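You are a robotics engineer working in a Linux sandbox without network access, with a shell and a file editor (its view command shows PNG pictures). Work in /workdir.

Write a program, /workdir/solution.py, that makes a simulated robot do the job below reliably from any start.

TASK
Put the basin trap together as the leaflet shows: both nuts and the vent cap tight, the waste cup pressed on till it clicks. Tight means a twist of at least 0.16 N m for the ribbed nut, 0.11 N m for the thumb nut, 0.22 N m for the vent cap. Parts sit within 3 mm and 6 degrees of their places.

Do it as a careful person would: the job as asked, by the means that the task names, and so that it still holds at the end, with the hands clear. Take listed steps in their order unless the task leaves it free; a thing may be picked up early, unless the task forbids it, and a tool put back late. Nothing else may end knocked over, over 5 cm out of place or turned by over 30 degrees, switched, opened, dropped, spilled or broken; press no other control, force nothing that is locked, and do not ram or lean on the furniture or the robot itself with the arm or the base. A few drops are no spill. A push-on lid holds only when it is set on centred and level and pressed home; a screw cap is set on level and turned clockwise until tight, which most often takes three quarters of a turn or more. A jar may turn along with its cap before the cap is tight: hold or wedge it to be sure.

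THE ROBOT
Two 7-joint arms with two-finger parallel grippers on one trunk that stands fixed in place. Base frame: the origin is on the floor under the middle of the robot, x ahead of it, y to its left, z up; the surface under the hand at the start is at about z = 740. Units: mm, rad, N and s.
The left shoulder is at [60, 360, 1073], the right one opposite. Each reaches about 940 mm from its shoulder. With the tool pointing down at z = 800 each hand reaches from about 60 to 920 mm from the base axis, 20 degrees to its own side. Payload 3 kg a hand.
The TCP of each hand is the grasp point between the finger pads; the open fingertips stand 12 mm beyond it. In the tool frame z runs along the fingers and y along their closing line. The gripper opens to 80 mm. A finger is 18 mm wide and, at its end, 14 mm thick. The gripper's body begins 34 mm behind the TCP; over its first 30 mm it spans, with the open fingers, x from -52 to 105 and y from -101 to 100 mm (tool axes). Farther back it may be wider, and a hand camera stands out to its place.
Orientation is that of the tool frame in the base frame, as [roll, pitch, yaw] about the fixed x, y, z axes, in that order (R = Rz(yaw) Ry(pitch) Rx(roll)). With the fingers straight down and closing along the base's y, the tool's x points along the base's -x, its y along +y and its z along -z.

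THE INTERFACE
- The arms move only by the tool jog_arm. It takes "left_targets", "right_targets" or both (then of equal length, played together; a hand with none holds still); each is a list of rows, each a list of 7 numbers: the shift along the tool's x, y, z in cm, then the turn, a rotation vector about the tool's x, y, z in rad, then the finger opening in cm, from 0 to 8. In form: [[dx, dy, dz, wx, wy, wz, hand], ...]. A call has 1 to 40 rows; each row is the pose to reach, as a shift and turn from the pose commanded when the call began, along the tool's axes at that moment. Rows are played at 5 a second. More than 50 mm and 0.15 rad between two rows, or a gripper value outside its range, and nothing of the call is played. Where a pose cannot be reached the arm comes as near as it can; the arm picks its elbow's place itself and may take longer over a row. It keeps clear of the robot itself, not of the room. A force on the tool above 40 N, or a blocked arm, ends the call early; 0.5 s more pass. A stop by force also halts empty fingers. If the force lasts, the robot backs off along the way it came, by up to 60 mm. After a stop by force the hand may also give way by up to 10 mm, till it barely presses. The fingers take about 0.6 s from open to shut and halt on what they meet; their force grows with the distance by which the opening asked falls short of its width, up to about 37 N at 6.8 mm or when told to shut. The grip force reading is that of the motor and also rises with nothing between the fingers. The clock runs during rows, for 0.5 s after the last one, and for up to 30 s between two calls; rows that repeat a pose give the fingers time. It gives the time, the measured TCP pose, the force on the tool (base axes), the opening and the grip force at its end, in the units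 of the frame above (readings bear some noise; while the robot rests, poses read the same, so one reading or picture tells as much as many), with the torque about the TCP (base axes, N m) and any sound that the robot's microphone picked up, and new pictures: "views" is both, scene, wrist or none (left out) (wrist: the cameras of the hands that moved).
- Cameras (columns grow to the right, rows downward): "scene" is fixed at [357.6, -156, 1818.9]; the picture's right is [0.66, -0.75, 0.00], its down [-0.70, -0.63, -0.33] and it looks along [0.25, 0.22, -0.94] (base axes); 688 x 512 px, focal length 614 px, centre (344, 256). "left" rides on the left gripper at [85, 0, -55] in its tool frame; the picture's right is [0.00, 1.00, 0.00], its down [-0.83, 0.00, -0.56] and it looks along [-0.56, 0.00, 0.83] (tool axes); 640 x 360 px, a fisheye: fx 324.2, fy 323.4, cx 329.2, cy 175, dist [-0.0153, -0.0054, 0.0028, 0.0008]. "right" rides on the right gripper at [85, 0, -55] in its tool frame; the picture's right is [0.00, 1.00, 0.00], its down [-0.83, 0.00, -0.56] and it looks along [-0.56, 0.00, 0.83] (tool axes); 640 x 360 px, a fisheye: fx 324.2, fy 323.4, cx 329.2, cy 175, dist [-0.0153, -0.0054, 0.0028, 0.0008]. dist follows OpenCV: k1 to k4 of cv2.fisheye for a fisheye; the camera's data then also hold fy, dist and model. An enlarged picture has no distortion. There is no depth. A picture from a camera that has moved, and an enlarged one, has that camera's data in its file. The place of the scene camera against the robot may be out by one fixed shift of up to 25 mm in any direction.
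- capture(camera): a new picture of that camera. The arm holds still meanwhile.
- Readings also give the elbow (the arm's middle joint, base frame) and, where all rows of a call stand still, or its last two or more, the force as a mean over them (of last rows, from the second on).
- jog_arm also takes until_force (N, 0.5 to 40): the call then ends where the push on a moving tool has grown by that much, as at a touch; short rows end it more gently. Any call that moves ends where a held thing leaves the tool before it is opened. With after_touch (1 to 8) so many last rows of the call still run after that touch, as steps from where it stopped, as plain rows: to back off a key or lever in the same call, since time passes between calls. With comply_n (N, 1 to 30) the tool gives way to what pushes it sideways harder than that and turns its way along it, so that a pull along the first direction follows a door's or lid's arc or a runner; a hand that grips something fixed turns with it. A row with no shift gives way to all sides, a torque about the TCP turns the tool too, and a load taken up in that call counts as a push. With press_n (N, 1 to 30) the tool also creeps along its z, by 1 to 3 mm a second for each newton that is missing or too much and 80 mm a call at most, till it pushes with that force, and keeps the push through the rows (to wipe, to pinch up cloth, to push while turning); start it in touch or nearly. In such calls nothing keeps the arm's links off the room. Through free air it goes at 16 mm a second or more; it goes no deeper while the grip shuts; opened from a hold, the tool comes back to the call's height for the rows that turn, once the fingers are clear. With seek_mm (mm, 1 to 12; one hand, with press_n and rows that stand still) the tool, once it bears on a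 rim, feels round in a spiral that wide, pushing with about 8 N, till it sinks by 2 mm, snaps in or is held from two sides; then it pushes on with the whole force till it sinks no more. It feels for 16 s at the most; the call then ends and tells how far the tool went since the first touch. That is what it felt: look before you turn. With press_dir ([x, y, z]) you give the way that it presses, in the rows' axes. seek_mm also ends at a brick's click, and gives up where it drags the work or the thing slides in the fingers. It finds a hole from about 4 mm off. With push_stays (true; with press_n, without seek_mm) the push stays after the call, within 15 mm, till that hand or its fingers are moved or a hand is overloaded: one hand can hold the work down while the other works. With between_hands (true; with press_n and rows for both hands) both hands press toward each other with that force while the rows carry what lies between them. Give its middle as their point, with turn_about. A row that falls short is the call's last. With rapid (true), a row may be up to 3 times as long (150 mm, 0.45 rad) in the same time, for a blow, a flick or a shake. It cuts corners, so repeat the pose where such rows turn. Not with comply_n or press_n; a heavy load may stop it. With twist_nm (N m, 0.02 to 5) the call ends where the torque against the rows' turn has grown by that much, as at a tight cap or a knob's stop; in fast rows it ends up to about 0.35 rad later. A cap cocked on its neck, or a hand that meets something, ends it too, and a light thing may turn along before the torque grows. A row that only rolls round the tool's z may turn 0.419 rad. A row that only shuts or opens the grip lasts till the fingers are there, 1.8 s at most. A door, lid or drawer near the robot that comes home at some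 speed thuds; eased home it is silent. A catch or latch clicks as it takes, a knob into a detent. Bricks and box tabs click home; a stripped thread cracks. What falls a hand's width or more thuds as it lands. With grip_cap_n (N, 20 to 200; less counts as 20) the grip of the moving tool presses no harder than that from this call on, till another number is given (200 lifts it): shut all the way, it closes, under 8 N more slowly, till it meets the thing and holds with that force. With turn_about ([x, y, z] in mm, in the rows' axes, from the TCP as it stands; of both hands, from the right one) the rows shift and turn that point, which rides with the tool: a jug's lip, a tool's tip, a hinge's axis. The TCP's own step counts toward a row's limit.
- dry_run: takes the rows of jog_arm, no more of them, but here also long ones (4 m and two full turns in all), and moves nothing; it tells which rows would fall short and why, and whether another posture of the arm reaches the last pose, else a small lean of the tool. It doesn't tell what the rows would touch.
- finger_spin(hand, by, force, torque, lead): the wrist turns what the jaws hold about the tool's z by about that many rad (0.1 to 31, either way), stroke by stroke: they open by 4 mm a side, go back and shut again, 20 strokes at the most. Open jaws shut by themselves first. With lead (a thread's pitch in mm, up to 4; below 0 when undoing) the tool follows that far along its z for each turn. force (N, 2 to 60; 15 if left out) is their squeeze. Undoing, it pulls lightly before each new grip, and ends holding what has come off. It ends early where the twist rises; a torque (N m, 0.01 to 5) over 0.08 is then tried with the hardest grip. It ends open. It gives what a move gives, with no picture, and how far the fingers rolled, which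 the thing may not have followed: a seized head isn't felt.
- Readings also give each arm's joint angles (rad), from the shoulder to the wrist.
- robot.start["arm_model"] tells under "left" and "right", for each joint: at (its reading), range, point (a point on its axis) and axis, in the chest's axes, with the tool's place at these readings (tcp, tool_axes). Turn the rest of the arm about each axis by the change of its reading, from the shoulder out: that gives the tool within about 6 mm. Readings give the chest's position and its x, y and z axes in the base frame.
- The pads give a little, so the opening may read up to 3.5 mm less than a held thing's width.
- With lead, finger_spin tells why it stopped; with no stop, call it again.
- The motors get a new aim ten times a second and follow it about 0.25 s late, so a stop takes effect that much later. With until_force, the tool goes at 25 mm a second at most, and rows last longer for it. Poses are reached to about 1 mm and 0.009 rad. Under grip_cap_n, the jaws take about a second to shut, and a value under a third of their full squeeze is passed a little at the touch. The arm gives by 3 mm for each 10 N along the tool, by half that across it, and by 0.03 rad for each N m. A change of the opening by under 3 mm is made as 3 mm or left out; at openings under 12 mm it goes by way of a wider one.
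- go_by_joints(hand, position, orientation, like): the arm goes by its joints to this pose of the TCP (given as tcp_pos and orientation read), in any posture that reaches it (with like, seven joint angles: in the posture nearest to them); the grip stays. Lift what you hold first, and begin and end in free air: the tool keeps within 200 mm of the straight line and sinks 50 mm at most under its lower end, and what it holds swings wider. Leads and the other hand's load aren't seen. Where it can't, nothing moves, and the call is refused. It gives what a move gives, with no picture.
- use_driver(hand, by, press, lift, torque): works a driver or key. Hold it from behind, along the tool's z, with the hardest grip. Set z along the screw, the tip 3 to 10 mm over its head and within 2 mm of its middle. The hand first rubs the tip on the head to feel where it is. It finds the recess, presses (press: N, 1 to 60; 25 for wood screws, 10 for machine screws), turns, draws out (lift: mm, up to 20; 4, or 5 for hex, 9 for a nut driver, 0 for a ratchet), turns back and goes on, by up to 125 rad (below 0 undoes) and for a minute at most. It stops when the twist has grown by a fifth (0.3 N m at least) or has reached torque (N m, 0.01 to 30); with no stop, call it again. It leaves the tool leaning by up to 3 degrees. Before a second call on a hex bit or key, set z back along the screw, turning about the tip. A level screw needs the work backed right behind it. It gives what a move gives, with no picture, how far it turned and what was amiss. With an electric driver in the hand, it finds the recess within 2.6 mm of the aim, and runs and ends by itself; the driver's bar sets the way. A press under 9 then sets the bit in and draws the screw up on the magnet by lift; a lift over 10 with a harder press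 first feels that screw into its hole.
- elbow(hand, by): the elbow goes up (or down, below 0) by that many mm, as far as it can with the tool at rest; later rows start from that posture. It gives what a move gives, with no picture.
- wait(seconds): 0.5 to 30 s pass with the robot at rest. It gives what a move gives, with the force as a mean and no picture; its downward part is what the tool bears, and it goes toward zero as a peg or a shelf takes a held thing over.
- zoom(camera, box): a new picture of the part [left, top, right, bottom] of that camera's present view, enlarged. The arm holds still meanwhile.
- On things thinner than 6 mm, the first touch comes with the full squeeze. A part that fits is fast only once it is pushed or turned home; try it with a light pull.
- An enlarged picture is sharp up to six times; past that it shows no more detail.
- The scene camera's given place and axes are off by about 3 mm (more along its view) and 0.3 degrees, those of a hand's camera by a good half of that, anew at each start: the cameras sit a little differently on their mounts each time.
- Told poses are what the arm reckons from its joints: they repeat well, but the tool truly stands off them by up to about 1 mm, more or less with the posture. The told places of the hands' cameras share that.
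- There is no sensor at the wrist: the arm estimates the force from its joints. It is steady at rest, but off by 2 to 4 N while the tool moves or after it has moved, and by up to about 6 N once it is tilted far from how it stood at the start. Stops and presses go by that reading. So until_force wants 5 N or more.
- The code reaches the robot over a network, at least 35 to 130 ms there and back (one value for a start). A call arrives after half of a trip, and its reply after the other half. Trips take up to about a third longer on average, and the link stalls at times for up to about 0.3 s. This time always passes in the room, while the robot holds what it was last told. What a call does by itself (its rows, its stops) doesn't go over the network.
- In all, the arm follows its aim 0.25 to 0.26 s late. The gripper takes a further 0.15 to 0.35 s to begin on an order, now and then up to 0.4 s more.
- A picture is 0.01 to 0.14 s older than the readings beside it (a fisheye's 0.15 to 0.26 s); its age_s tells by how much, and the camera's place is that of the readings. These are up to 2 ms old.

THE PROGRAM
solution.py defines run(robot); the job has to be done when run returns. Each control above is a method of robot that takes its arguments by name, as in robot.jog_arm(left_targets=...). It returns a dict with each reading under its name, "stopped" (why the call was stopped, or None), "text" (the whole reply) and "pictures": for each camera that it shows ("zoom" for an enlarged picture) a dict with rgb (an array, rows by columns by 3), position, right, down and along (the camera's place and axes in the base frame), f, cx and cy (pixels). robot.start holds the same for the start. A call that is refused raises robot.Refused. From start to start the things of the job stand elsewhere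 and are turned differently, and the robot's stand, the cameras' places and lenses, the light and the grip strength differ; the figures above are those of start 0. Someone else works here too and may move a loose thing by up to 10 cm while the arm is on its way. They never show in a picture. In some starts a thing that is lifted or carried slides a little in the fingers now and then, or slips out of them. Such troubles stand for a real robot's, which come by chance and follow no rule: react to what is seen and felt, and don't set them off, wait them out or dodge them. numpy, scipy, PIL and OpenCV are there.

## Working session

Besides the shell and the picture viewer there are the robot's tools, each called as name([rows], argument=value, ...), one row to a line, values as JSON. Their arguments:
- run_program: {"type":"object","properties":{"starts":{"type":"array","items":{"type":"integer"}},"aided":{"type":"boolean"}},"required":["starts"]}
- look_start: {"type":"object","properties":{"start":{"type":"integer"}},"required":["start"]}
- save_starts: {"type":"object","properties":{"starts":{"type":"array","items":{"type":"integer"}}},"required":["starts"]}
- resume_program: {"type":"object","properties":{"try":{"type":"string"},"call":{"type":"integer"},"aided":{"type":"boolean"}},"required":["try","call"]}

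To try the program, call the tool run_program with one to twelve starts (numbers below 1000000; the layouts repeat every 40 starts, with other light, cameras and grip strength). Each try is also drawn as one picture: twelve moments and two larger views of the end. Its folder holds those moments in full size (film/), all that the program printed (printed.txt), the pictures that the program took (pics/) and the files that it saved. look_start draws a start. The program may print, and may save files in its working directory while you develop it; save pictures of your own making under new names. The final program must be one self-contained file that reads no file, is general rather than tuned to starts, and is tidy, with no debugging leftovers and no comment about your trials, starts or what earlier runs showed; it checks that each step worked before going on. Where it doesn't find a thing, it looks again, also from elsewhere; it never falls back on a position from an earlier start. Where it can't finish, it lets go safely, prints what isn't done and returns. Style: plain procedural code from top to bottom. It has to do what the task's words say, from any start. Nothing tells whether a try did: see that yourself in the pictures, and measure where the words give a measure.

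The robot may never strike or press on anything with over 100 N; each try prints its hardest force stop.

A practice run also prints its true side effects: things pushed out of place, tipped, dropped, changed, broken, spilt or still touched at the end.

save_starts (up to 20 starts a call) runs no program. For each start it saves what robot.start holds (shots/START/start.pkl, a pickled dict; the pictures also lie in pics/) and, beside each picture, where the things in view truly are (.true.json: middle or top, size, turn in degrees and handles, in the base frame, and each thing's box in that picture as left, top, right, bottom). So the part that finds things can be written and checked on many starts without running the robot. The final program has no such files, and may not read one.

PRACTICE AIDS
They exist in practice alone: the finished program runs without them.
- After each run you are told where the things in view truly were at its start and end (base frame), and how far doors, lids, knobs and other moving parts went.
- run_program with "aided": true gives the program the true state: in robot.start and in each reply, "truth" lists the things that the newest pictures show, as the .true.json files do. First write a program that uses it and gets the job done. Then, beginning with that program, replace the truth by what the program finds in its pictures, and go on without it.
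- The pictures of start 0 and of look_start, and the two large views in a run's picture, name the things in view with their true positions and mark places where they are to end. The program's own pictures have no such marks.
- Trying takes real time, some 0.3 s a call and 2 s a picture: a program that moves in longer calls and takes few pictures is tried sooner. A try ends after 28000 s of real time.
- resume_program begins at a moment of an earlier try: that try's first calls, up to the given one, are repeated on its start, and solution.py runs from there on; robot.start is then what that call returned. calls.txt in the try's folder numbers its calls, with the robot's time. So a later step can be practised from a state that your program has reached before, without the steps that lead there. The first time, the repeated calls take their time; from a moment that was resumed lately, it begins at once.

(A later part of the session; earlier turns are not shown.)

View /workdir/runs/061_start100/film.png

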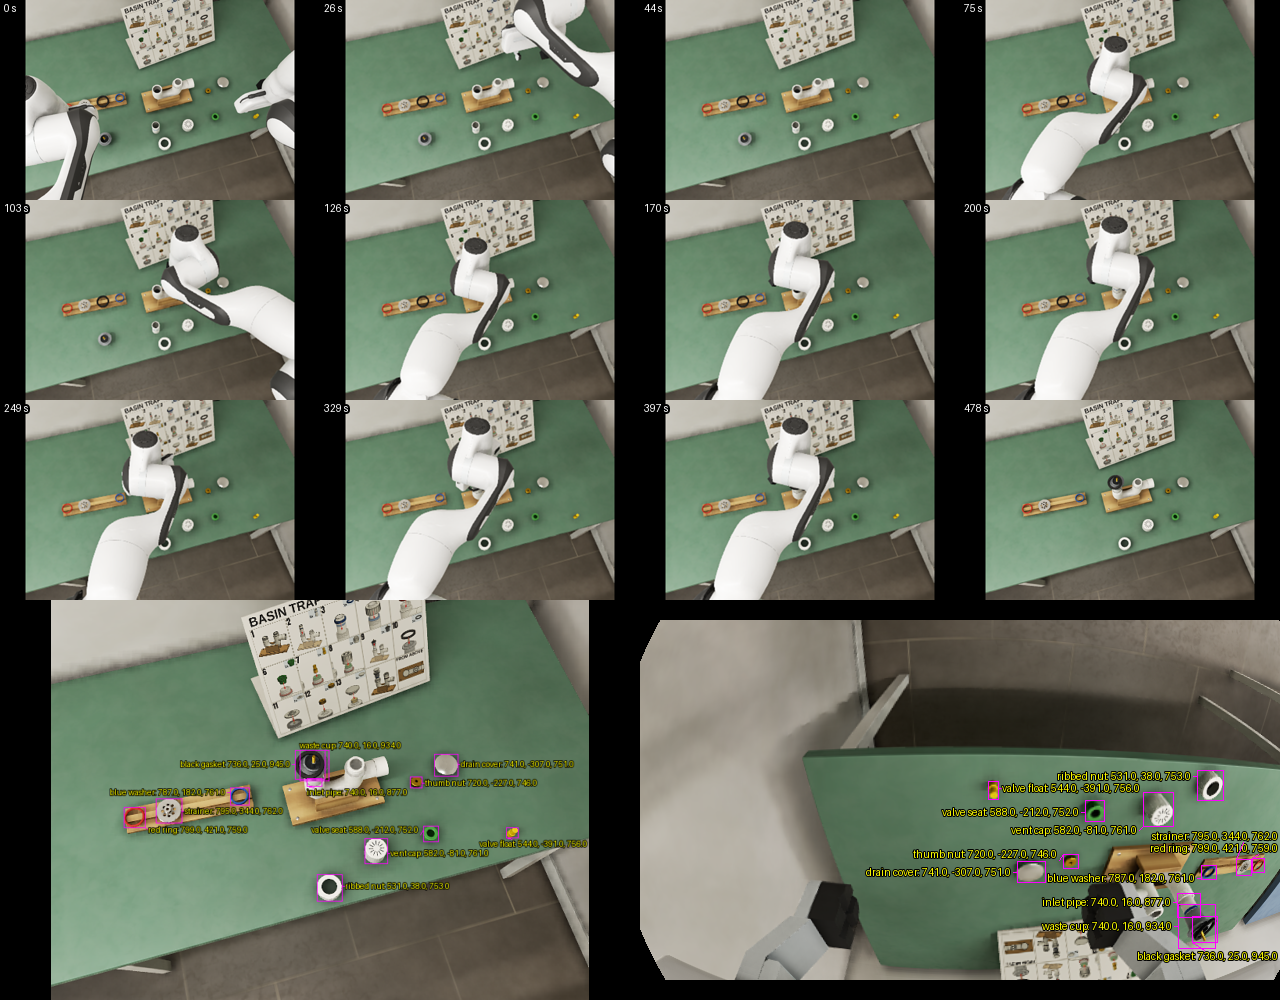

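```bash
cd /workdir; cat dev/x_gasket.py; cat dev/mk.sh; cat dev/ed.py; for s in 104 101; do echo "== $s"; sed -n '/DROPPED/,$p' runs/061_start$s/log.txt | grep -E "DROPPED|-> \(arr|centre_gasket|FIT.*in_place|RESULT|TROUBLE" | cut -c1-200; done
```

```text
# practice harness: pipe and cup are mounted, the gasket is let go off centre and put right
import os
def misplace(robot,name,off,z):
    grip=get_at(robot,name,{}); take(robot,name,grip); hand=grip.hand; arm=ARMS[hand]
    rim=PARTS[STEPS[name].neck][0]
    axes=max(over_neck(hand,name,PARTS,-np.sign(arm['holds']['foot'][1])),key=lambda p:p.ease).axes
    travel(robot,hand,rim+UP*(STEPS[name].clear+40)-axes@arm['holds']['foot'],axes); check_load(robot,hand)
    out=-np.sign(arm['holds']['foot'][1]); shift=axes@np.array([off[0],out*off[1],0])
    at=np.r_[PARTS[STEPS[name].guide][0][:2],rim[2]+z]+shift-axes@arm['holds']['foot']
    move(robot,hand,at+UP*30,axes,rest=2); move(robot,hand,at,axes,step=4,until_force=6); let_go(robot,hand,45)
    LAST_SEEN[name]=at; _log('DROPPED',name,off)
def run(robot):
    read_start(robot); rng=np.random.default_rng(int.from_bytes(os.urandom(4),'big'))
    if persist(robot,3,survey) and persist(robot,3,calibrate,'left') and persist(robot,3,calibrate,'right') and persist(robot,3,measure_necks):
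        for n in ('washer','nut','ring','seat','float','cap'): STEPS.pop(n)
        if persist(robot,5,mount,'pipe') and persist(robot,5,mount,'cup'):
            r,a=rng.uniform(7,16.5),rng.uniform(-1.3,1.3)
            persist(robot,3,misplace,'gasket',(r*np.sin(a),r*np.cos(a)),81)
            n=_c[0]; ok=persist(robot,3,mount,"gasket"); t=_T.get('gasket',(0,{}))
            _log('RESULT gasket',ok,'calls',_c[0]-n,t[1].get('centre'),t[1].get('tilt'))
    persist(robot,2,park,'left')
#!/bin/bash
# dev build: src + logging (+ extra file given as argument); 'final' = src only
cd /workdir
if [ "$1" = final ]; then cat src/*.py > solution.py; else cat src/*.py $1 dev/log.py > solution.py; fi
python3 -m py_compile solution.py && python3 dev/lint.py
def sub(path, old, new):
    import glob
    path=glob.glob('/workdir/src/%s*'%path)[0] if len(path)==2 else path
    s=open(path).read()
    assert s.count(old)==1, (path, s.count(old), old)
    open(path,'w').write(s.replace(old,new))
def redef(path, name, new):
    """replace the top-level function name by the text new"""
    import glob, re
    path=glob.glob('/workdir/src/%s*'%path)[0]
    s=open(path).read()
    m=re.search(r'^def %s\(.*?(?=^\S|\Z)'%name, s[s.index('def %s('%name):].replace('def %s('%name,'def %s('%name,1), re.S|re.M)
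    a=s.index('def %s('%name); rest=s[a+4:]; e=re.search(r'^\S',rest[rest.index('\n'):],re.M)
    b=a+4+rest.index('\n')+e.start() if e else len(s)
    open(path,'w').write(s[:a]+(new.strip('\n')+'\n\n\n' if new.strip() else '')+s[b:])
== 104
[111 t260] DROPPED gasket (np.float64(4.225982849288868), np.float64(11.239360760403923))
[113 t262]   -> (array([651.17, 123.72, 940.97]), array([0.28, 0.24, 0.93]))
[115 t276] centre_gasket<settle_ring  l [646.3 118.3 942.2] w 80.0 F [-0.6  0.5  2.1] {'until_force': 6} 
[116 t279] centre_gasket<settle_ring  l [635.3 109.  949.7] w 80.0 F [0.2 3.1 0.1] {'until_force': 8} ['TOUCH']
[117 t280] centre_gasket<settle_ring  l [640.3 113.3 950.3] w 80.0 F [-1.8  0.3  0.3]  
[118 t282] centre_gasket<settle_ring  l [640.7 113.8 950.8] w 64.5 F [-0.9  1.9  2.5]  
[119 t283] centre_gasket<settle_ring  l [639.9 113.2 950. ] w 80.0 F [-0.9  1.4  0.7]  
[120 t286] centre_gasket<settle_ring  l [640.7 113.4 950.3] w 80.0 F [-0.8  1.1 -0.5]  
[121 t289] centre_gasket<settle_ring  l [640.7 113.3 950.7] w 57.0 F [-0.9  0.3  0.1]  
[122 t291] centre_gasket<settle_ring  l [640.6 113.2 950.7] w 80.0 F [-0.5  0.6  0.5]  
[123 t292] centre_gasket<settle_ring  l [640.9 113.  995.6] w 80.0 F [-0.1  1.3 -0.3]  
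[133 t316]   FIT 36 in_place gasket [640.12 114.38 934.46] d(tool) [0.1 0.2 4.8] tilt [ 0.4 -0.1] up 0 share 0.53 sup -18 col 0.35  true [649.0, 124.0, 945.0] tilt 18
[133 t316]   FIT 37 in_place gasket [640.75 113.38 935.73] d(tool) [-1.   0.4  3.6] tilt [-4.7 -2.7] up 6 share 0.63 sup -13 col 0.38  true [649.0, 124.0, 945.0] tilt 18
[136 t320]   -> (array([648.37, 122.62, 941.79]), array([0.23, 0.21, 0.95]))
[142 t337] !! TROUBLE in mount the black gasket is not where it should be
[144 t339]   -> (array([648.39, 122.7 , 941.86]), array([0.23, 0.21, 0.95]))
[146 t353] centre_gasket<settle_ring  l [644.9 117.9 944.3] w 80.0 F [-0.8  1.5  2.7] {'until_force': 6} 
[147 t355] centre_gasket<settle_ring  l [635.5 108.9 950. ] w 80.0 F [ 3.9  6.4 -1. ] {'until_force': 8} 
[148 t356] centre_gasket<settle_ring  l [639.  111.2 950.5] w 80.0 F [-1.6  1.5  0.4]  
[149 t358] centre_gasket<settle_ring  l [642.7 115.6 952.1] w 58.8 F [2.3 4.  1.4]  
[150 t360] centre_gasket<settle_ring  l [638.6 111.3 949.8] w 79.8 F [-0.4  1.1  0.3]  
[151 t363] centre_gasket<settle_ring  l [640.3 113.3 950.2] w 79.8 F [0.5 0.5 1.2]  
[152 t365] centre_gasket<settle_ring  l [640.1 114.1 950. ] w 57.2 F [0.5 0.4 1.5]  
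[153 t366] centre_gasket<settle_ring  l [640.6 113.3 950.5] w 80.0 F [-0.2  0.1  1.3]  
[154 t368] centre_gasket<settle_ring  l [640.4 113.8 995.9] w 80.0 F [-0.5  1.6 -1.8]  
[164 t391]   FIT 63 in_place gasket [643.71 115.38 938.76] d(tool) [-0.3  3.9  0.5] tilt [ 0.1 -0.5] up 0 share 0.62 sup -2 col 0.88  true [642.0, 118.0, 946.0] tilt 6
[164 t391]   FIT 64 in_place gasket [642.12 116.54 942.83] d(tool) [ 1.4  2.8 -3.5] tilt [1.8 5.2] up 6 share 0.94 sup 67 col 0.87  true [642.0, 118.0, 946.0] tilt 6
[167 t395]   -> (array([642.32, 116.63, 942.69]), array([0.08, 0.06, 0.99]))
[175 t421] !! TROUBLE in mount the black gasket is not where it should be
[179 t434]   -> (array([641.85, 115.98, 942.92]), array([0.07, 0.06, 1.  ]))
[181 t447] centre_gasket<settle_ring  l [641.1 114.4 950.6] w 80.0 F [-1.4  0.7  2.3] {'until_force': 6} 
[182 t449] centre_gasket<settle_ring  l [635.9 104.6 950.8] w 80.0 F [1.6 1.7 0.7] {'until_force': 8} 
[183 t450] centre_gasket<settle_ring  l [640.9 113.8 950.5] w 80.0 F [-0.8  0.8  0.4]  
[184 t453] centre_gasket<settle_ring  l [640.9 113.9 950.5] w 57.0 F [-0.8  1.   0.4]  
[185 t454] centre_gasket<settle_ring  l [640.8 113.7 950.2] w 80.0 F [-0.6  0.4  0.1]  
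[186 t458] centre_gasket<settle_ring  l [640.8 113.6 950.6] w 80.0 F [-0.4  0.6 -0.6]  
[187 t460] centre_gasket<settle_ring  l [640.8 113.7 950.6] w 57.0 F [-0.6  0.6 -0.7]  
[188 t462] centre_gasket<settle_ring  l [640.8 113.8 950.6] w 80.0 F [-0.8  0.7 -1.2]  
[189 t463] centre_gasket<settle_ring  l [640.  114.  995.3] w 80.0 F [-0.2  1.  -0.3]  
[199 t486]   FIT 90 in_place gasket [640.42 114.08 940.18] d(tool) [-0.2  0.3 -0.9] tilt [0.2 0. ] up 0 share 0.93 sup 70 col 0.90  true [640.0, 115.0, 943.0] tilt 0
[199 t486]   FIT 91 in_place gasket [640.41 114.09 940.19] d(tool) [-0.2  0.3 -0.9] tilt [ 0.2 -0. ] up 0 share 0.93 sup 70 col 0.90  true [640.0, 115.0, 943.0] tilt 0
[199 t486] RESULT gasket True calls 88 [640.0, 115.0, 943.0] 0
== 101
[110 t247] DROPPED gasket (np.float64(-10.355325908998918), np.float64(4.269391667485513))
[115 t261]   -> (array([649.94, -89.01, 940.47]), array([ 0.29, -0.12,  0.95]))
[117 t273] centre_gasket<settle_ring  r [644.8 -87.5 943.5] w 79.8 F [-0.3  0.9  1.4] {'until_force': 6} 
[118 t275] centre_gasket<settle_ring  r [629.9 -82.4 950.4] w 79.8 F [ 1.3  0.8 -0.3] {'until_force': 8} 
[119 t276] centre_gasket<settle_ring  r [638.7 -85.7 950.3] w 79.8 F [-0.3  0.9  0.7]  
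[120 t278] centre_gasket<settle_ring  r [639.1 -86.  950.8] w 57.7 F [1.8 1.2 1.2]  
[121 t280] centre_gasket<settle_ring  r [638.7 -85.6 950.5] w 79.8 F [0.  1.3 0.7]  
[122 t283] centre_gasket<settle_ring  r [638.4 -85.4 950.6] w 79.8 F [ 0.9  0.8 -1.1]  
[123 t284] centre_gasket<settle_ring  r [638.7 -85.8 950.7] w 57.7 F [ 0.7  1.1 -1.1]  
[124 t286] centre_gasket<settle_ring  r [638.7 -85.8 950.7] w 79.8 F [ 0.6  1.  -1.1]  
[125 t287] centre_gasket<settle_ring  r [639.2 -85.7 995.8] w 79.8 F [ 0.6  0.9 -1.6]  
[135 t312]   FIT 34 in_place gasket [640.81 -83.61 932.83] d(tool) [-1.1 -0.2  6.5] tilt [ 0.1 -0. ] up 0 share 0.64 sup -2 col 0.20  true [656.0, -88.0, 943.0] tilt 22
[135 t312]   FIT 35 in_place gasket [640.7  -84.12 933.58] d(tool) [-0.6 -0.2  5.7] tilt [-1.8 -0.6] up 2 share 0.73 sup 9 col 0.26  true [656.0, -88.0, 943.0] tilt 22
[138 t316]   -> (array([655.31, -87.41, 939.72]), array([ 0.36, -0.09,  0.93]))
[146 t335] !! TROUBLE in mount the black gasket is not where it should be
[149 t338]   -> (array([654.24, -88.94, 939.71]), array([ 0.35, -0.11,  0.93]))
[151 t351] centre_gasket<settle_ring  r [646.7 -87.8 940.7] w 80.1 F [-0.7  1.1  0.6] {'until_force': 6} 
[152 t354] centre_gasket<settle_ring  r [629.  -83.7 950.5] w 80.1 F [ 2.1  0.8 -0.5] {'until_force': 8} 
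[153 t354] centre_gasket<settle_ring  r [638.8 -85.3 950.6] w 80.1 F [ 0.   1.1 -1.3]  
[154 t356] centre_gasket<settle_ring  r [639.  -85.6 951.1] w 58.0 F [ 0.9  0.4 -0.8]  
[155 t358] centre_gasket<settle_ring  r [639.  -85.7 951.1] w 79.8 F [ 0.2  0.6 -1. ]  
[156 t361] centre_gasket<settle_ring  r [638.6 -85.6 950.5] w 79.8 F [ 1.   0.4 -1. ]  
[157 t363] centre_gasket<settle_ring  r [639.1 -85.8 950.6] w 59.8 F [ 0.2  1.3 -1. ]  
[158 t364] centre_gasket<settle_ring  r [639.  -85.9 950.8] w 79.8 F [ 0.2  1.3 -0.8]  
[159 t366] centre_gasket<settle_ring  r [639.1 -86.3 995.5] w 79.8 F [ 0.5  0.8 -1.3]  
[169 t388]   FIT 61 in_place gasket [640.43 -84.75 933.2 ] d(tool) [ 0.1 -0.2  6.1] tilt [-0.2  0. ] up 0 share 0.65 sup -7 col 0.37  true [650.0, -90.0, 945.0] tilt 15
[169 t388]   FIT 62 in_place gasket [640.34 -85.36 935.97] d(tool) [ 0.7 -0.3  3.3] tilt [-3.   5.4] up 6 share 0.58 sup -16 col 0.39  true [650.0, -90.0, 945.0] tilt 15
[172 t392]   -> (array([649.56, -89.32, 940.99]), array([ 0.24, -0.11,  0.96]))
[178 t407] !! TROUBLE in mount the black gasket is not where it should be
[180 t409]   -> (array([650.07, -89.61, 940.99]), array([ 0.25, -0.11,  0.96]))
[183 t422] centre_gasket<settle_ring  r [643.9 -87.8 944.8] w 80.1 F [-0.3  1.4  1.1] {'until_force': 6} 
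[184 t425] centre_gasket<settle_ring  r [629.5 -81.7 951. ] w 80.1 F [ 0.8 -1.  -0.7] {'until_force': 8} 
[185 t426] centre_gasket<settle_ring  r [638.4 -85.5 950.6] w 80.1 F [-1.8  0.5 -0.3]  
[186 t427] centre_gasket<settle_ring  r [638.4 -85.5 950.3] w 57.5 F [-0.7  0.9 -0.4]  
[187 t429] centre_gasket<settle_ring  r [638.9 -86.4 950.1] w 80.1 F [-0.9  1.1  0.1]  
[188 t432] centre_gasket<settle_ring  r [639.2 -86.1 950.5] w 80.1 F [ 0.1  0.9 -0.1]  
[189 t435] centre_gasket<settle_ring  r [638.9 -85.4 950.4] w 56.9 F [ 0.4  1.1 -0.2]  
[190 t436] centre_gasket<settle_ring  r [638.9 -85.3 950.5] w 79.8 F [-0.1  0.6 -0.2]  
[191 t438] centre_gasket<settle_ring  r [638.7 -85.5 995.6] w 79.8 F [ 0.5  0.8 -1.5]  
[201 t462]   FIT 88 in_place gasket [640.14 -83.99 939.36] d(tool) [-0.5  0.3 -0.1] tilt [-0.1 -0. ] up 0 share 0.96 sup 77 col 0.84  true [640.0, -84.0, 943.0] tilt 0
[201 t462]   FIT 89 in_place gasket [640.17 -83.88 939.21] d(tool) [-0.6  0.3  0.1] tilt [ 0.2 -0.3] up 0 share 0.96 sup 74 col 0.85  true [640.0, -84.0, 943.0] tilt 0
[201 t462] RESULT gasket True calls 91 [640.0, -84.0, 943.0] 0
```

```bash
cd /workdir; cat src/30_motion.py src/70_take.py
```

```text
# ---------------------------------------------------------------- moving and looking

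ARMS = {hand: {'bias': np.zeros(3), 'lens_shift': np.zeros(3), 'opening': 80.0, 'holds': None}
        for hand in ('left', 'right')}
FIXTURES = {}  # trap, board and leaflet: (middle of the foot, yaw)
PARTS = {}  # the necks, and each part that has been seen and isn't held: (foot, axis)
LAST_SEEN = {}  # each part whose place is in doubt: where to look for it first
MOUNTED = []
PUSHED = []
CLICKS = []
MISSED = []  # the place and the closing line of each grip that has failed


class Trouble(Exception):
    """A step did not go as it should."""


def note(reply):
    """Keeps the readings of a reply."""
    for hand, arm in ARMS.items():
        if hand + '_tcp_pos' in reply:
            at = reply[hand + '_tcp_pos'] + arm['bias']
            if np.linalg.norm(at - arm.get('at', 0)) > 0.3:
                arm['aim'] = at
            arm['at'] = at
            arm['axes'] = Rotation.from_euler('xyz', reply[hand + '_orientation']).as_matrix()
            arm['width'] = reply[hand + '_width']
            arm['force'] = np.array(reply[hand + '_ft_force'], float)
            arm['joints'] = np.array(reply[hand + '_joint angles'], float)
    if 'snap' in str(reply.get('heard')) or 'click' in str(reply.get('heard')):
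        CLICKS.append(reply['heard'])
    return reply


def read_start(robot):
    note(robot.start)
    for hand, arm in ARMS.items():
        lens = {key: value for key, value in robot.start['pictures'][hand].items() if key != 'rgb'}
        for key in ('right', 'down', 'along'):
            lens[key] = lens[key] @ arm['axes']
        lens['position'] = (lens['position'] - arm['at']) @ arm['axes']
        model = {key: np.array(value, float) for key, value in robot.start['arm_model'][hand].items()}
        for key in ('point', 'axis', 'tcp', 'tool_axes'):
            model[key] = model[key] @ robot.start['chest axes']
        for key in ('point', 'tcp'):
            model[key] += robot.start['chest position']
        arm.update(model=model, shoulder=model['point'][0], lens=lens)


def tool_axes(yaw, lean=0.0):
    """Fingers down. At yaw 0 the camera is on the robot's side; a lean above 0 swings the fingertips away from it."""
    return turn(UP * yaw) @ np.diag([-1.0, 1.0, -1.0]) @ turn([0, -lean, 0])


def bearing(hand, at):
    """The direction in which points lie from the hand's shoulder."""
    offset = at - ARMS[hand]['shoulder']
    return np.arctan2(offset[..., 1], offset[..., 0])


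def easy_yaw(hand, at):
    """The yaw of a tool over this point that has the wrist in the middle of its range."""
    model = ARMS[hand]['model']
    return bearing(hand, at) - model['axis'][6] @ model['tool_axes'][2] * model['range'][6].mean()


def heading(hand, at, axes):
    """The tool's yaw, counted so that it runs on without a jump over the whole range of the wrist."""
    middle = easy_yaw(hand, at)
    return middle + (np.arctan2(-axes[..., 0, 1], axes[..., 1, 1]) - middle + np.pi) % (2 * np.pi) - np.pi


def poses_between(hand, start, end, step):
    """Tool poses along a straight line, so many mm apart at most. The wrist turns the way that is open to it."""
    yaw = heading(hand, *end) - heading(hand, *start)
    tip = Rotation.from_matrix(start[1].T @ turn(-UP * yaw) @ end[1]).as_rotvec()
    count = int(max(np.linalg.norm(end[0] - start[0]) / step, (abs(yaw) + np.linalg.norm(tip)) / 0.14)) + 1
    return [(start[0] + (end[0] - start[0]) * s, turn(UP * yaw * s) @ start[1] @ turn(tip * s))
            for s in np.arange(1, count + 1) / count]


def follow(robot, hand, poses, **options):
    """Takes the tool through these poses, one a row. Gives the reason if it was stopped on the way.

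    Rows count from the pose last commanded (the aim), round which the measured one scatters."""
    arm = ARMS[hand]
    while poses:
        turned = np.cumsum([np.linalg.norm(a[1] - b[1]) for a, b in zip([(0, arm['axes'])] + poses, poses)])
        count = min(np.searchsorted(turned, 4.0), 40)
        batch, poses = poses[:count], poses[count:]
        rows = [[*map(float, (at - arm['aim']) @ arm['axes'] / 10),
                 *map(float, Rotation.from_matrix(arm['axes'].T @ axes).as_rotvec()), arm['opening'] / 10]
                for at, axes in batch]
        reply = note(robot.jog_arm(**{hand + '_targets': rows}, **{key: value for key, value in options.items() if value}))
        if arm['holds'] and ('left the tool' in (reply['stopped'] or '') or arm['width'] < 0.4 * arm['holds']['width']):
            raise lost(hand)
        miss = arm['at'] - batch[-1][0]
        if reply['stopped'] or ('out of reach' in reply['text'] and np.linalg.norm(miss) > 4):
            return reply['stopped'] or 'out of reach'
        if np.linalg.norm(miss) < 2.5:
            arm['aim'] = batch[-1][0] + 0.35 * miss


def lost(hand):
    """Notes that a part has slipped out of a hand, and gives the trouble to raise."""
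    arm = ARMS[hand]
    name, arm['holds'] = arm['holds']['name'], None
    LAST_SEEN[name] = arm['at']
    return Trouble(f'the {TITLE[name]} slipped out of the fingers')


def move(robot, hand, at=None, axes=None, opening=None, step=30.0, rest=0, **options):
    """Moves the tool in a straight line by so many mm a row, then rests for some rows. Gives the reason of a stop."""
    arm = ARMS[hand]
    goal = arm['at'] if at is None else at, arm['axes'] if axes is None else axes
    if opening is not None:
        arm['opening'] = float(np.clip(opening, 0, 80))
    return follow(robot, hand, poses_between(hand, (arm['at'], arm['axes']), goal, step) + [goal] * rest, **options)


def load_pose(hand):
    """The foot and the axis of the part that a hand holds."""
    arm = ARMS[hand]
    return arm['at'] + arm['axes'] @ arm['holds']['foot'], arm['axes'] @ arm['holds']['axis']


def hand_camera(hand):
    """The data of a hand's camera where it is now."""
    arm = ARMS[hand]
    camera = dict(arm['lens'], position=arm['at'] + arm['axes'] @ (arm['lens']['position'] + arm['lens_shift']))
    for key in ('right', 'down', 'along'):
        camera[key] = arm['axes'] @ camera[key]
    return camera


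def box_corners(x, y, z):
    return np.array([(a, b, c) for a in x for b in y for c in z], float)


def finger_mask(picture, at, axes, width):
    """What a hand's own fingers cover in its picture."""
    mask, gap = np.zeros(picture['rgb'].shape[:2], np.uint8), width / 2
    pad = box_corners((-10.5, 10.5), (gap - 1.5, gap + 16), (-12, 12.5))
    shank = np.vstack([box_corners((-11, 11), (gap + 5, gap + 17), [-10]),
                       box_corners((-12, 12), (gap + 14, gap + 29), [-36])])
    for side in (-1, 1):
        for corners in (pad, shank):
            paint_hull(mask, picture, at + (corners * [1, side, 1]) @ axes.T)
    return mask


def close_up(robot, hand, points, margin):
    """An enlarged picture of these points with so many mm round them; what stands before them is marked as hidden."""
    arm, camera = ARMS[hand], hand_camera(hand)
    pixels = project(camera, points)
    border = margin * camera['f'] / np.linalg.norm(points.mean(0) - camera['position'])
    low, high = np.maximum(pixels.min(0) - border, 0), np.minimum(pixels.max(0) + border, [640, 360])
    if (high - low).min() < 12:
        raise Trouble('the place is out of view')
    picture = dict(robot.zoom(camera=hand, box=[int(v) for v in (*low, *high)])['pictures']['zoom'])
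    picture['position'] = picture['position'] + arm['axes'] @ arm['lens_shift'] + arm['bias']
    picture['hidden'] = finger_mask(picture, arm['at'], arm['axes'], arm['width'])
    if points[:, 2].min() < TABLE + 40 and not arm['holds']:
        hide_fixtures(picture, points[:, 2].max() - TABLE)
        middle, eye = points.mean(0)[:2], picture['position'][:2]
        for name, (foot, axis) in PARTS.items():
            place = middle_of(name, foot, axis)[:2]
            if np.linalg.norm(place - middle) > 15 and np.linalg.norm(place - eye) < np.linalg.norm(middle - eye):
                paint_hull(picture['hidden'], picture, hull_points(name, foot, axis))
    return picture


def stack_under(name, foot):
    """The neck and the mounted parts that share this part's place, each with the height of its foot over this one's."""
    return [(other, PARTS[other][0][2] - foot[2]) for other in ('inlet', 'vent', *MOUNTED)
            if other != name and np.linalg.norm((PARTS[other][0] - foot)[:2]) < 10]


def measure(robot, hand, name, foot, axis=UP, sideways=3.0, above=-12, **search):
    """The fit of a part or a neck to an enlarged picture."""
    holds = ARMS[hand]['holds']
    picture = close_up(robot, hand, hull_points(name, foot, axis, above), sideways + 3)
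    if holds and holds['name'] != name:
        paint_hull(picture['hidden'], picture, hull_points(holds['name'], *load_pose(hand)))
    return fit_part(picture, name, foot, axis, sideways, above=above, stack=stack_under(name, foot), **search)


# ---------------------------------------------------------------- taking and putting down

LEANS = np.linspace(-1.5, 0.8, 24)


def wall_span(name):
    """From where to where, as radii, a pair of flat pads holds a ring's wall."""
    return np.sqrt(BORE[name] ** 2 - 64), RADIUS[name]


def grip_width(name, axis, closing):
    """How wide a part, or a ring's wall, is between pads that close along this line."""
    if name in RINGS or upright(name, axis):
        return GRIP[name][1]
    skew = abs(axis @ closing)
    square = np.sqrt(1.0001 - skew ** 2)
    return min(2 * RADIUS[name] * square + HEIGHT[name] * skew, (2 * RADIUS[name] + 24 * skew) / square)


def open_for(name, axis=UP, closing=None):
    """How far the jaws stand open to go round a part or a ring's wall."""
    if name in RINGS:
        return np.ptp(wall_span(name)) + (9 if upright(name, axis) else 14)
    return min(grip_width(name, axis, closing) + (15 if upright(name, axis) else 22), 80)


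def on_neck(name, foot):
    rim = PARTS[STEPS[name].neck][0]
    return np.linalg.norm((foot - rim)[:2]) < 25 and foot[2] > rim[2] - 45


def neck_and_parts(name):
    """The neck of a part and all parts that go on it."""
    return [STEPS[name].neck] + [other for other in STEPS if STEPS[other].neck == STEPS[name].neck]


def grip_place(name, foot, axis, axes, aside=0.0, lift=0.0, high=True):
    """Where the tool holds a part when it has these axes.

    A tilted ring is taken at its higher or its lower side; where it has caught on a neck, the fingertips stay over that."""
    pointing, closing, stands, caught = axes[:, 2], axes[:, 1], upright(name, axis), on_neck(name, foot)
    up = axis if stands and name not in RINGS else UP
    lowest = FINGERTIP * -(pointing @ up) + 9 * np.linalg.norm(np.cross(pointing, up))
    if name in RINGS:
        side = closing if (stands or closing[:2] @ axis[:2] < 0) == high else -closing
        foot = foot + unit(side - axis * (side @ axis)) * np.mean(wall_span(name)) + 5 * side * (not (high or stands))
    if stands:
        shift = aside * axes[:, 0] - 4 * pointing
        return foot + axis * GRIP[name][0] + up * (lowest + lift - shift @ up) + shift
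    if name in RINGS:
        at = foot - pointing * (GRIP[name][0] + FINGERTIP) + aside * axes[:, 0]
        return at + UP * caught * max(PARTS[STEPS[name].neck][0][2] + STEPS[name].set_on + 2.5 + lowest - at[2], 0)
    at, z = foot + axis * WAIST[name] - 3 * pointing + aside * axes[:, 0], hull_points(name, foot, axis)[:, 2]
    return np.r_[at[:2], max(at[2], z.min() + 1.5 + lift + lowest, z.max() - 30)]


def surroundings(name, foot, axis, parts):
    """The heights of what may be in the way of a grip on a part, and the level that it lies on.

    Low things that the part leans on are made a little smaller, since the fingers have to come close to them."""
    if on_neck(name, foot):
        field = heights(parts, neck_and_parts(name))
        return np.where(field < PARTS[STEPS[name].neck][0][2] + 1, np.float32(TABLE), field), TABLE
    field = heights(parts, [name])
    if name in RINGS or upright(name, axis):
        under_it = (np.linalg.norm(GRID - foot[:2], axis=-1) < RADIUS[name] + 3) & (field < TABLE + 18)
        field = np.where(under_it, np.maximum(-widened(-field, 12) - 4, TABLE), field)
    lowest = hull_points(name, foot, axis)[:, 2].min()
    return field, ground(foot) if lowest > ground(foot) - 3 else lowest


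def grips(hand, name, foot, axis, parts, leans, shift=(0, 0), skew=0.0, high=True):
    """The choices of gripping a part that lies among these other parts: so many mm aside and higher than is best;
    from all round, or so far askew of the way in which the part is tilted."""
    yaws, stands = easy_yaw(hand, foot) + np.linspace(-2.5, 2.5, 51 if len(leans) == 1 else 31), upright(name, axis)
    all_round = stands or not on_its_side(axis) or (name in RINGS and not (on_neck(name, foot) or skew))
    if not all_round:
        yaws = np.arctan2(axis[1], axis[0]) + np.array([0, np.pi]) + (skew or np.pi / 2 * (name in RINGS))
    frames = np.array([tool_axes(yaw, lean) for lean in leans for yaw in yaws])
    if grip_width(name, axis, frames[0][:, 1]) > 70:
        return []
    if name in RINGS and all_round and high and not stands:
        frames = np.vstack([swing(UP, unit(axis * share + UP * (1 - share))) @ frames for share in np.linspace(0, 1, 5)])
    elif name not in RINGS and stands:
        frames = swing(UP, axis) @ frames
    ats = np.array([grip_place(name, foot, axis, axes, *shift, high) for axes in frames])
    field, floor = surroundings(name, foot, axis, parts)
    merits = ease(hand, ats, frames, tool_points(open_for(name, axis, frames[0][:, 1]) + 4), field, floor)
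    merits -= 6 * (1 - share_in_view(hand, ats + UP * 30, frames, hull_points(name, foot, axis)[::7], field))
    merits -= abs(shift[0]) / 2 + min(shift[1] / 2, 3)
    merits -= 15 * (1 + frames[..., 2] @ axis) if name in RINGS else 4 * np.abs(frames[:, 2, 0])
    for at, closing in MISSED:
        merits -= 5 * (np.linalg.norm(ats - at, axis=1) < 15) * (np.abs(frames[..., 1] @ closing) > 0.8)
    behind = ((hull_points(name, foot, axis) - ats[:, None]) @ frames)[..., 2].min(1) < 2.5 - PALM
    return [Pose(hand, *choice) for choice in zip(ats[~behind], frames[~behind], merits[~behind])]


def any_grips(name, parts):
    """All grips that the hands can get on a part when the parts lie as given; the easiest come last."""
    (foot, axis), few = parts[name], (-0.6, -0.4, -0.2, 0, 0.2, 0.4)
    if on_neck(name, foot):
        ways = [([0], (0, 0))]
    elif name in RINGS:
        ways = [(few + (-0.8, 0.6, 0.8), (0, 0), 0, high) for high in (True, False)]
        ways += [(LEANS, (aside, 0), skew) for aside in (-6, 0, 6) for skew in (-0.02, 0.02) if tilt_of(axis) > 0.5]
    elif upright(name, axis):
        ways = [(LEANS, (0, 0)), *[(few + (-0.1, 0.1), (aside, 4)) for aside in (-6, -3, 0, 3, 6)]]
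    else:
        tall = np.ptp(hull_points(name, foot, axis)[:, 2]) > 30
< truncated lines 297-335 >
..., axis):
        holds['foot'] = np.array([0, np.copysign(np.mean(wall_span(name)), holds['foot'][1]), FINGERTIP + GRIP[name][0]])
        holds['axis'] = unit(holds['axis'] * [1, 0, 1] - 0.05 * UP)
    return holds


def aim_at(robot, name, grip):
    """Looks at a part from over a grip, and gives the grip as it suits the part's true place."""
    foot, axis = PARTS[name]
    fit = measure(robot, grip.hand, name, foot, axis, sideways=9, depth=4.5, tilt=0 if level(axis) else 0.2, above=-99)
    if fit.share < 0.62:
        raise forget(name)
    yaw = turn(UP * (np.arctan2(*fit.axis[1::-1]) - np.arctan2(*axis[1::-1])) * on_its_side(axis))
    middle, eye = middle_of(name, foot, axis), hand_camera(grip.hand)['position']
    sight = middle_of(name, fit.foot, fit.axis) - eye
    seen = eye + sight * (middle[2] - eye[2]) / sight[2]
    PARTS[name] = seen + yaw @ (foot - middle), yaw @ axis
    return grip._replace(at=seen + yaw @ (grip.at - middle), axes=yaw @ grip.axes)


def take(robot, name, grip):
    """Grips a part and lifts it."""
    hand, arm, axis = grip.hand, ARMS[grip.hand], PARTS[name][1]
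    over = max(hull_points(name, *PARTS[name])[:, 2].max() + FINGERTIP + 18 - grip.at[2], 25)
    opening = open_for(name, axis, grip.axes[:, 1])
    travel(robot, hand, grip.at + UP * over, grip.axes, opening)
    _, at, axes, _ = aim_at(robot, name, grip)
    move(robot, hand, at + UP * (over - 12), axes, rest=1)
    if name in RINGS:
        stopped = move(robot, hand, at - UP * 5, axes, step=4, until_force=5)
        touched = arm['at'][2] + GRIP[name][0] - at[2] if stopped else 0
        at = at + UP * touched
        clear = touched < 3.5 and not move(robot, hand, at, axes, rest=2)
    else:
        move(robot, hand, at, axes, step=5, rest=2, until_force=8)
        clear = arm['at'][2] < at[2] + 2.5
    if clear:
        move(robot, hand, at, axes, 0, rest=4, grip_cap_n=20 if name in RINGS else 200)
    gripped = abs(arm['width'] - GRIP[name][1]) < 2.6 if name in RINGS or upright(name, axis) else arm['width'] > 4
    if not (clear and gripped):
        move(robot, hand, opening=opening, rest=3)
        move(robot, hand, at + UP * over, axes, step=8)
        MISSED.append((at, axes[:, 1]))
        raise forget(name)
    arm['holds'] = dict(hold_of(name, *PARTS.pop(name), arm['at'], arm['axes']), width=arm['width'])
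    if move(robot, hand, at + UP * 25, axes, step=8, until_force=15 if on_neck(name, at) else None):
        LAST_SEEN[name] = at
        let_go(robot, hand, over)
        raise Trouble(f'the {TITLE[name]} is stuck')


def check_load(robot, hand):
    """Measures how a part sits in the fingers."""
    arm, holds = ARMS[hand], ARMS[hand]['holds']
    for reach, tilt in ((3, 0.12), (10, 0.5)):
        fit = measure(robot, hand, holds['name'], *load_pose(hand), sideways=reach, depth=reach, tilt=tilt)
        if fit.share > 0.65:
            holds.update(foot=(fit.foot - arm['at']) @ arm['axes'], axis=fit.axis @ arm['axes'])
            return
    raise Trouble(f"the {TITLE[holds['name']]} is not to be made out in the fingers")


def loosen(robot, hand):
    """Opens the jaws by only as much as frees a thin ring, and rubs it off the inner finger, where it may cling.

    On a neck the hand goes from side to side for that, on the table down."""
    arm = ARMS[hand]
    at, axes, foot = arm['aim'], arm['axes'], load_pose(hand)[0]
    name, arm['holds'] = arm['holds']['name'], None
    move(robot, hand, at, axes, GRIP[name][1] + 3.6, rest=6)
    if on_neck(name, foot):
        follow(robot, hand, [(at + axes[:, 0] * 1.3 * side, axes) for side in (1, 1, -1, -1, 1, 1, -1, -1, 0)])
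    else:
        move(robot, hand, at - UP * 6, axes, step=2, until_force=6)


def let_go(robot, hand, rise):
    """Opens the jaws a little and draws the hand up by so many mm. A finger inside the gasket keeps off the cup's stud."""
    arm, holds = ARMS[hand], ARMS[hand]['holds']
    at, axes, name = arm['at'], arm['axes'], holds and holds['name']
    if HOOK.get(name):
        loosen(robot, hand)
    arm['holds'] = None
    move(robot, hand, at, axes, RELEASE.get(name, arm['width'] + 13), rest=6)
    if name == 'gasket':
        at = at - axes[:, 1] * np.sign(holds['foot'][1])
        move(robot, hand, at, axes)
    move(robot, hand, at + UP * rise, axes, step=8)


def room_on_table(field):
    """For each cell, how far it is to the table's edge or to anything that stands on it."""
    table = cv2.morphologyEx(BARE.astype(np.uint8), cv2.MORPH_CLOSE, np.ones((25, 25), np.uint8)) > 0
    free = table & (field <= TABLE)
    return cv2.distanceTransform(np.pad(free, 1).astype(np.uint8), cv2.DIST_L2, 3)[1:-1, 1:-1] * CELL


def free_spots(name, near):
    """Places on the bare table with room for a part and the fingers round it; the nearest and handiest come first."""
    room_round = room_on_table(heights(PARTS, [name]))[::10, ::10]
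    wide = room_round > RADIUS[name] + 40
    spots, rim = GRID[::10, ::10][wide], PARTS[STEPS[name].neck][0]
    cost = (np.linalg.norm(spots - near[:2], axis=1) + 2 * np.linalg.norm(spots - rim[:2] + [150, 0], axis=1)
            - 3 * np.minimum(room_round[wide], 110))
    return [np.r_[spot, TABLE] for spot in spots[np.argsort(cost)]]


def landing(holds, lean):
    """For a held part that is put down at this lean: the height of the tool over the table, and how badly it turns out."""
    name, axes = holds['name'], tool_axes(0, lean)
    part = (hull_points(name, holds['foot'], holds['axis']) @ axes[2]).min()
    height = max(-part, FINGERTIP * np.cos(lean) + 9 * abs(np.sin(lean)) + 1, 6 - (HAND @ axes[2]).min())
    tilt = round(np.degrees(tilt_of(axes @ holds['axis'])))
    rests = RESTS[name][np.clip([tilt, tilt - 8, tilt + 8], 0, 180)]
    return height, 30 * rests.max() + 12 * abs(np.radians(tilt) - rests[0]) + 1.5 * (height + part) + abs(lean)


def stand(hand, holds, spot, lean):
    """The best pose at this lean in which a hand puts a part on a spot.

    A part that stays on its side is laid with its top toward the robot, where the hand can lean furthest over it."""
    frames = np.array([tool_axes(easy_yaw(hand, spot) + yaw, lean) for yaw in np.linspace(-2.4, 2.4, 17)])
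    ats = spot + UP * landing(holds, lean)[0] - frames @ middle_of(holds['name'], holds['foot'], holds['axis']) * [1, 1, 0]
    merits = ease(hand, ats + UP, frames, tool_points(holds['width'] + 15, holds), heights(PARTS, [holds['name']]), TABLE)
    merits += (merits >= 0) * 8 * (1 - (frames @ holds['axis'])[:, 0])
    return easiest(Pose(hand, *choice) for choice in zip(ats, frames, merits))


def put_down(robot, down):
    """Puts the part that a hand holds on the table."""
    arm, name = ARMS[down.hand], ARMS[down.hand]['holds']['name']
    travel(robot, down.hand, down.at + UP * 20, down.axes)
    move(robot, down.hand, down.at - UP * 5, down.axes, step=4, until_force=6)
    foot, axis = load_pose(down.hand)
    let_go(robot, down.hand, max(hull_points(name, foot, axis)[:, 2].max() + 30 - arm['at'][2], 25))
    PARTS[name] = np.r_[foot[:2], TABLE], UP
    if tilt_of(axis) > 0.3:
        LAST_SEEN[name] = middle_of(name, foot, axis)


def way_to_shove(name, parts):
    """A pose behind a fallen part's end, and the stroke from there that slides it to where it can be gripped; or None."""
    (foot, axis), field = parts[name], heights(parts, [name])
    middle, yaw, half = middle_of(name, foot, axis), np.arctan2(axis[1], axis[0]), HEIGHT[name] / 2
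    frames = np.array([tool_axes(yaw + side * np.pi / 2, lean) for side in (-1, 1) for lean in np.arange(-3, 4) / 5] * 3)
    under = np.r_[middle[:2], TABLE + 3] + UP * (FINGERTIP * -frames[:, 2, 2:] + 9 * np.abs(frames[:, 2, :1]))
    under += np.repeat([0, -0.7, 0.7], 14)[:, None] * RADIUS[name] * leaning(np.pi / 2, yaw + np.pi / 2)
    for length in range(40, 281, 40) if on_its_side(axis) and name not in RINGS else ():
        for way in (leaning(np.pi / 2, yaw), -leaning(np.pi / 2, yaw)):
            ats, steps = under - way * (half + 32), np.arange(0, length + 1, 20)[:, None] * way
            there = (grip for hand in ARMS for grip in grips(hand, name, foot + way * (length - 25), axis, parts, LEANS))
            if room_on_table(field)[cells_of(middle + half * way + steps)].min() > 5 and easiest(there):
                merits = {hand: np.min([ease(hand, ats + step, frames, tool_points(0), field, TABLE) for step in steps], 0)
                          for hand in ARMS}
                pose = easiest(Pose(hand, *choice) for hand in ARMS for choice in zip(ats, frames, merits[hand]))
                if pose:
                    return pose, steps[-1]


def shove(robot, name):
    """Slides a fallen part lengthwise with the back of a finger. Tells whether a way to do so was found."""
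    way = way_to_shove(name, PARTS)
    if way:
        (hand, at, axes, _), stroke = way
        travel(robot, hand, at + UP * 20, axes, 0)
        if not move(robot, hand, at, axes, step=5, until_force=8):
            move(robot, hand, at + stroke, axes, step=4, until_force=10)
        PARTS[name] = PARTS[name][0] + (ARMS[hand]['at'] - at) * [1, 1, 0], PARTS[name][1]
        LAST_SEEN[name] = middle_of(name, *PARTS[name])
        move(robot, hand, ARMS[hand]['at'] + 10 * (UP - unit(stroke)), axes, step=5)
    return bool(way)


def push_leaflet(robot, place):
    """Makes room at a place just before the leaflet: slides the nearer end of it back a little, but only once."""
    middle, yaw = FIXTURES['leaflet']
    x, y, _ = (place - middle) @ turn(UP * yaw)
    if 'leaflet' in PUSHED or x < -230 or abs(y) > 280:
        return False
    ways = [(placed('leaflet', [-118, np.copysign(end, y), 40]), tool_axes(yaw + skew, lean))
            for end in (190, 170) for skew in (-0.5, 0, 0.5) for lean in (0.2, 0.35, 0.5)]
    (ats, frames), push, poses = (np.array(column) for column in zip(*ways)), turn(UP * yaw) @ [78, 0, 0], []
    for hand in ARMS:
        before = ease(hand, ats, frames, tool_points(0), heights(PARTS), TABLE)
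        after = ease(hand, ats + push, frames, tool_points(0), heights(PARTS, ['leaflet']), TABLE)
        poses += [Pose(hand, *choice) for choice in zip(ats, frames, np.minimum(before, after))]
    pose = easiest(poses)
    if not pose:
        return False
    travel(robot, pose.hand, pose.at, pose.axes, 0)
    PUSHED.append('leaflet')
    move(robot, pose.hand, pose.at + push, pose.axes, step=4, until_force=12)
    move(robot, pose.hand, pose.at, pose.axes, step=10)
    views = look_at(robot, placed('leaflet', [(-96, -170, 0), (-96, 170, 0)])[:, :2].tolist())
    FIXTURES['leaflet'] = find_fixture(views, 'leaflet', np.linalg.norm(GRID - middle[:2], axis=-1) < 60)[:2]
    return True


def ways_to_bring(name):
    """Grips on a part, each with a lean at which to put it down, and what that costs; the cheapest come first."""
    best = {(grip.hand, *np.round(PARTS[name][1] @ grip.axes, 2)): grip for grip in any_grips(name, PARTS)}
    ways = []
    for grip in best.values():
        holds = hold_of(name, *PARTS[name], grip.at, grip.axes)
        askew = abs(holds['axis'][1])
        leans = LEANS if askew < 0.1 else [-np.arcsin(grip.axes[2, 0])]
        for cost, lean in sorted((landing(holds, lean)[1], lean) for lean in leans)[:2]:
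            ways.append((cost + 8 * askew - grip.ease / 2, grip, holds, lean))
    return sorted(ways, key=lambda way: way[0])


def cost_of_next_round(name, spot, axis):
    """How badly the next round turns out at best, for a part that is let go on this spot with this axis."""
    axis = leaning(RESTS[name][round(np.degrees(tilt_of(axis)))], np.arctan2(axis[1], axis[0]))
    if name in RINGS or not on_its_side(axis):
        return 0
    foot = laid(name, spot, axis)
    choices = [grip for hand in ARMS for grip in grips(hand, name, foot, axis, PARTS, LEANS[::2]) if grip.ease >= 0]
    holds = [hold_of(name, foot, axis, grip.at, grip.axes) for grip in choices]
    return min((landing(hold, lean)[1] for hold in holds for lean in LEANS[::3]), default=80)


def bring(robot, name, later):
    """Puts a part more upright if it has fallen, and on a spot where it can be taken from straight above,
    also once the parts stand as in later. Tells whether a way to do so was found."""
    ways, plans = ways_to_bring(name), []
    handy = (spot for spot in free_spots(name, PARTS[name][0])[:60] if straight_grip(name, spot, UP, later))
    spots = [spot for _, spot in zip(range(8), handy)] if ways else []
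    for cost, grip, holds, lean in ways[:60]:
        for k, spot in enumerate(spots):
            down = stand(grip.hand, holds, spot, lean)
            if down:
                more = cost_of_next_round(name, spot, down.axes @ holds['axis'])
                plans.append((cost + k - down.ease / 2 + more / 2, grip, spot, lean, down))
        if len(plans) > (0 if upright(name, PARTS[name][1]) else 60):
            break
    if plans:
        cost, grip, spot, lean, down = min(plans, key=lambda plan: plan[0])
        take(robot, name, grip)
        put_down(robot, stand(grip.hand, ARMS[grip.hand]['holds'], spot, lean) or down)
    return bool(plans)


def make_room(robot, name):
    """Moves a part that no hand can grip, or else a neighbour that is in the way, or the leaflet. Tells whether it did."""
    middle, rest = middle_of(name, *PARTS[name]), dict(PARTS)
    if shove(robot, name):
        return True
    gaps = {other: np.linalg.norm(PARTS[other][0] - middle) for other in STEPS
            if other in PARTS and other not in (name, *MOUNTED)}
    for other in sorted((other for other in gaps if gaps[other] < 140 + HEIGHT[name]), key=gaps.get):
        del rest[other]
        if (any_grips(name, rest) or way_to_shove(name, rest)) and bring(robot, other, PARTS):
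            return True
    return push_leaflet(robot, middle)


def get_at(robot, name, later):
    """The grip on a part from straight above that is open once the parts stand as in later.

    A part that has fallen or stands badly is first put right."""
    for _ in range(7):
        if name in LAST_SEEN:
            search(robot, name)
        grip = straight_grip(name, *PARTS[name], {**PARTS, **later})
        if grip:
            return grip
        if not (bring(robot, name, {**PARTS, **later}) or make_room(robot, name)):
            LAST_SEEN[name] = middle_of(name, *PARTS[name])
            break
    raise Trouble(f'no hand gets at the {TITLE[name]}')


def clear_away(robot):
    """Puts whatever a hand still holds on the table."""
    for hand, arm in ARMS.items():
        if arm['holds']:
            lean = min(LEANS, key=lambda lean: landing(arm['holds'], lean)[1])
            downs = (stand(hand, arm['holds'], spot, lean) for spot in free_spots(arm['holds']['name'], arm['at'])[:60])
            down = next(filter(None, downs), None)
            if not down:
                raise Trouble(f"there is no room to put the {TITLE[arm['holds']['name']]} down")
            put_down(robot, down)
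```

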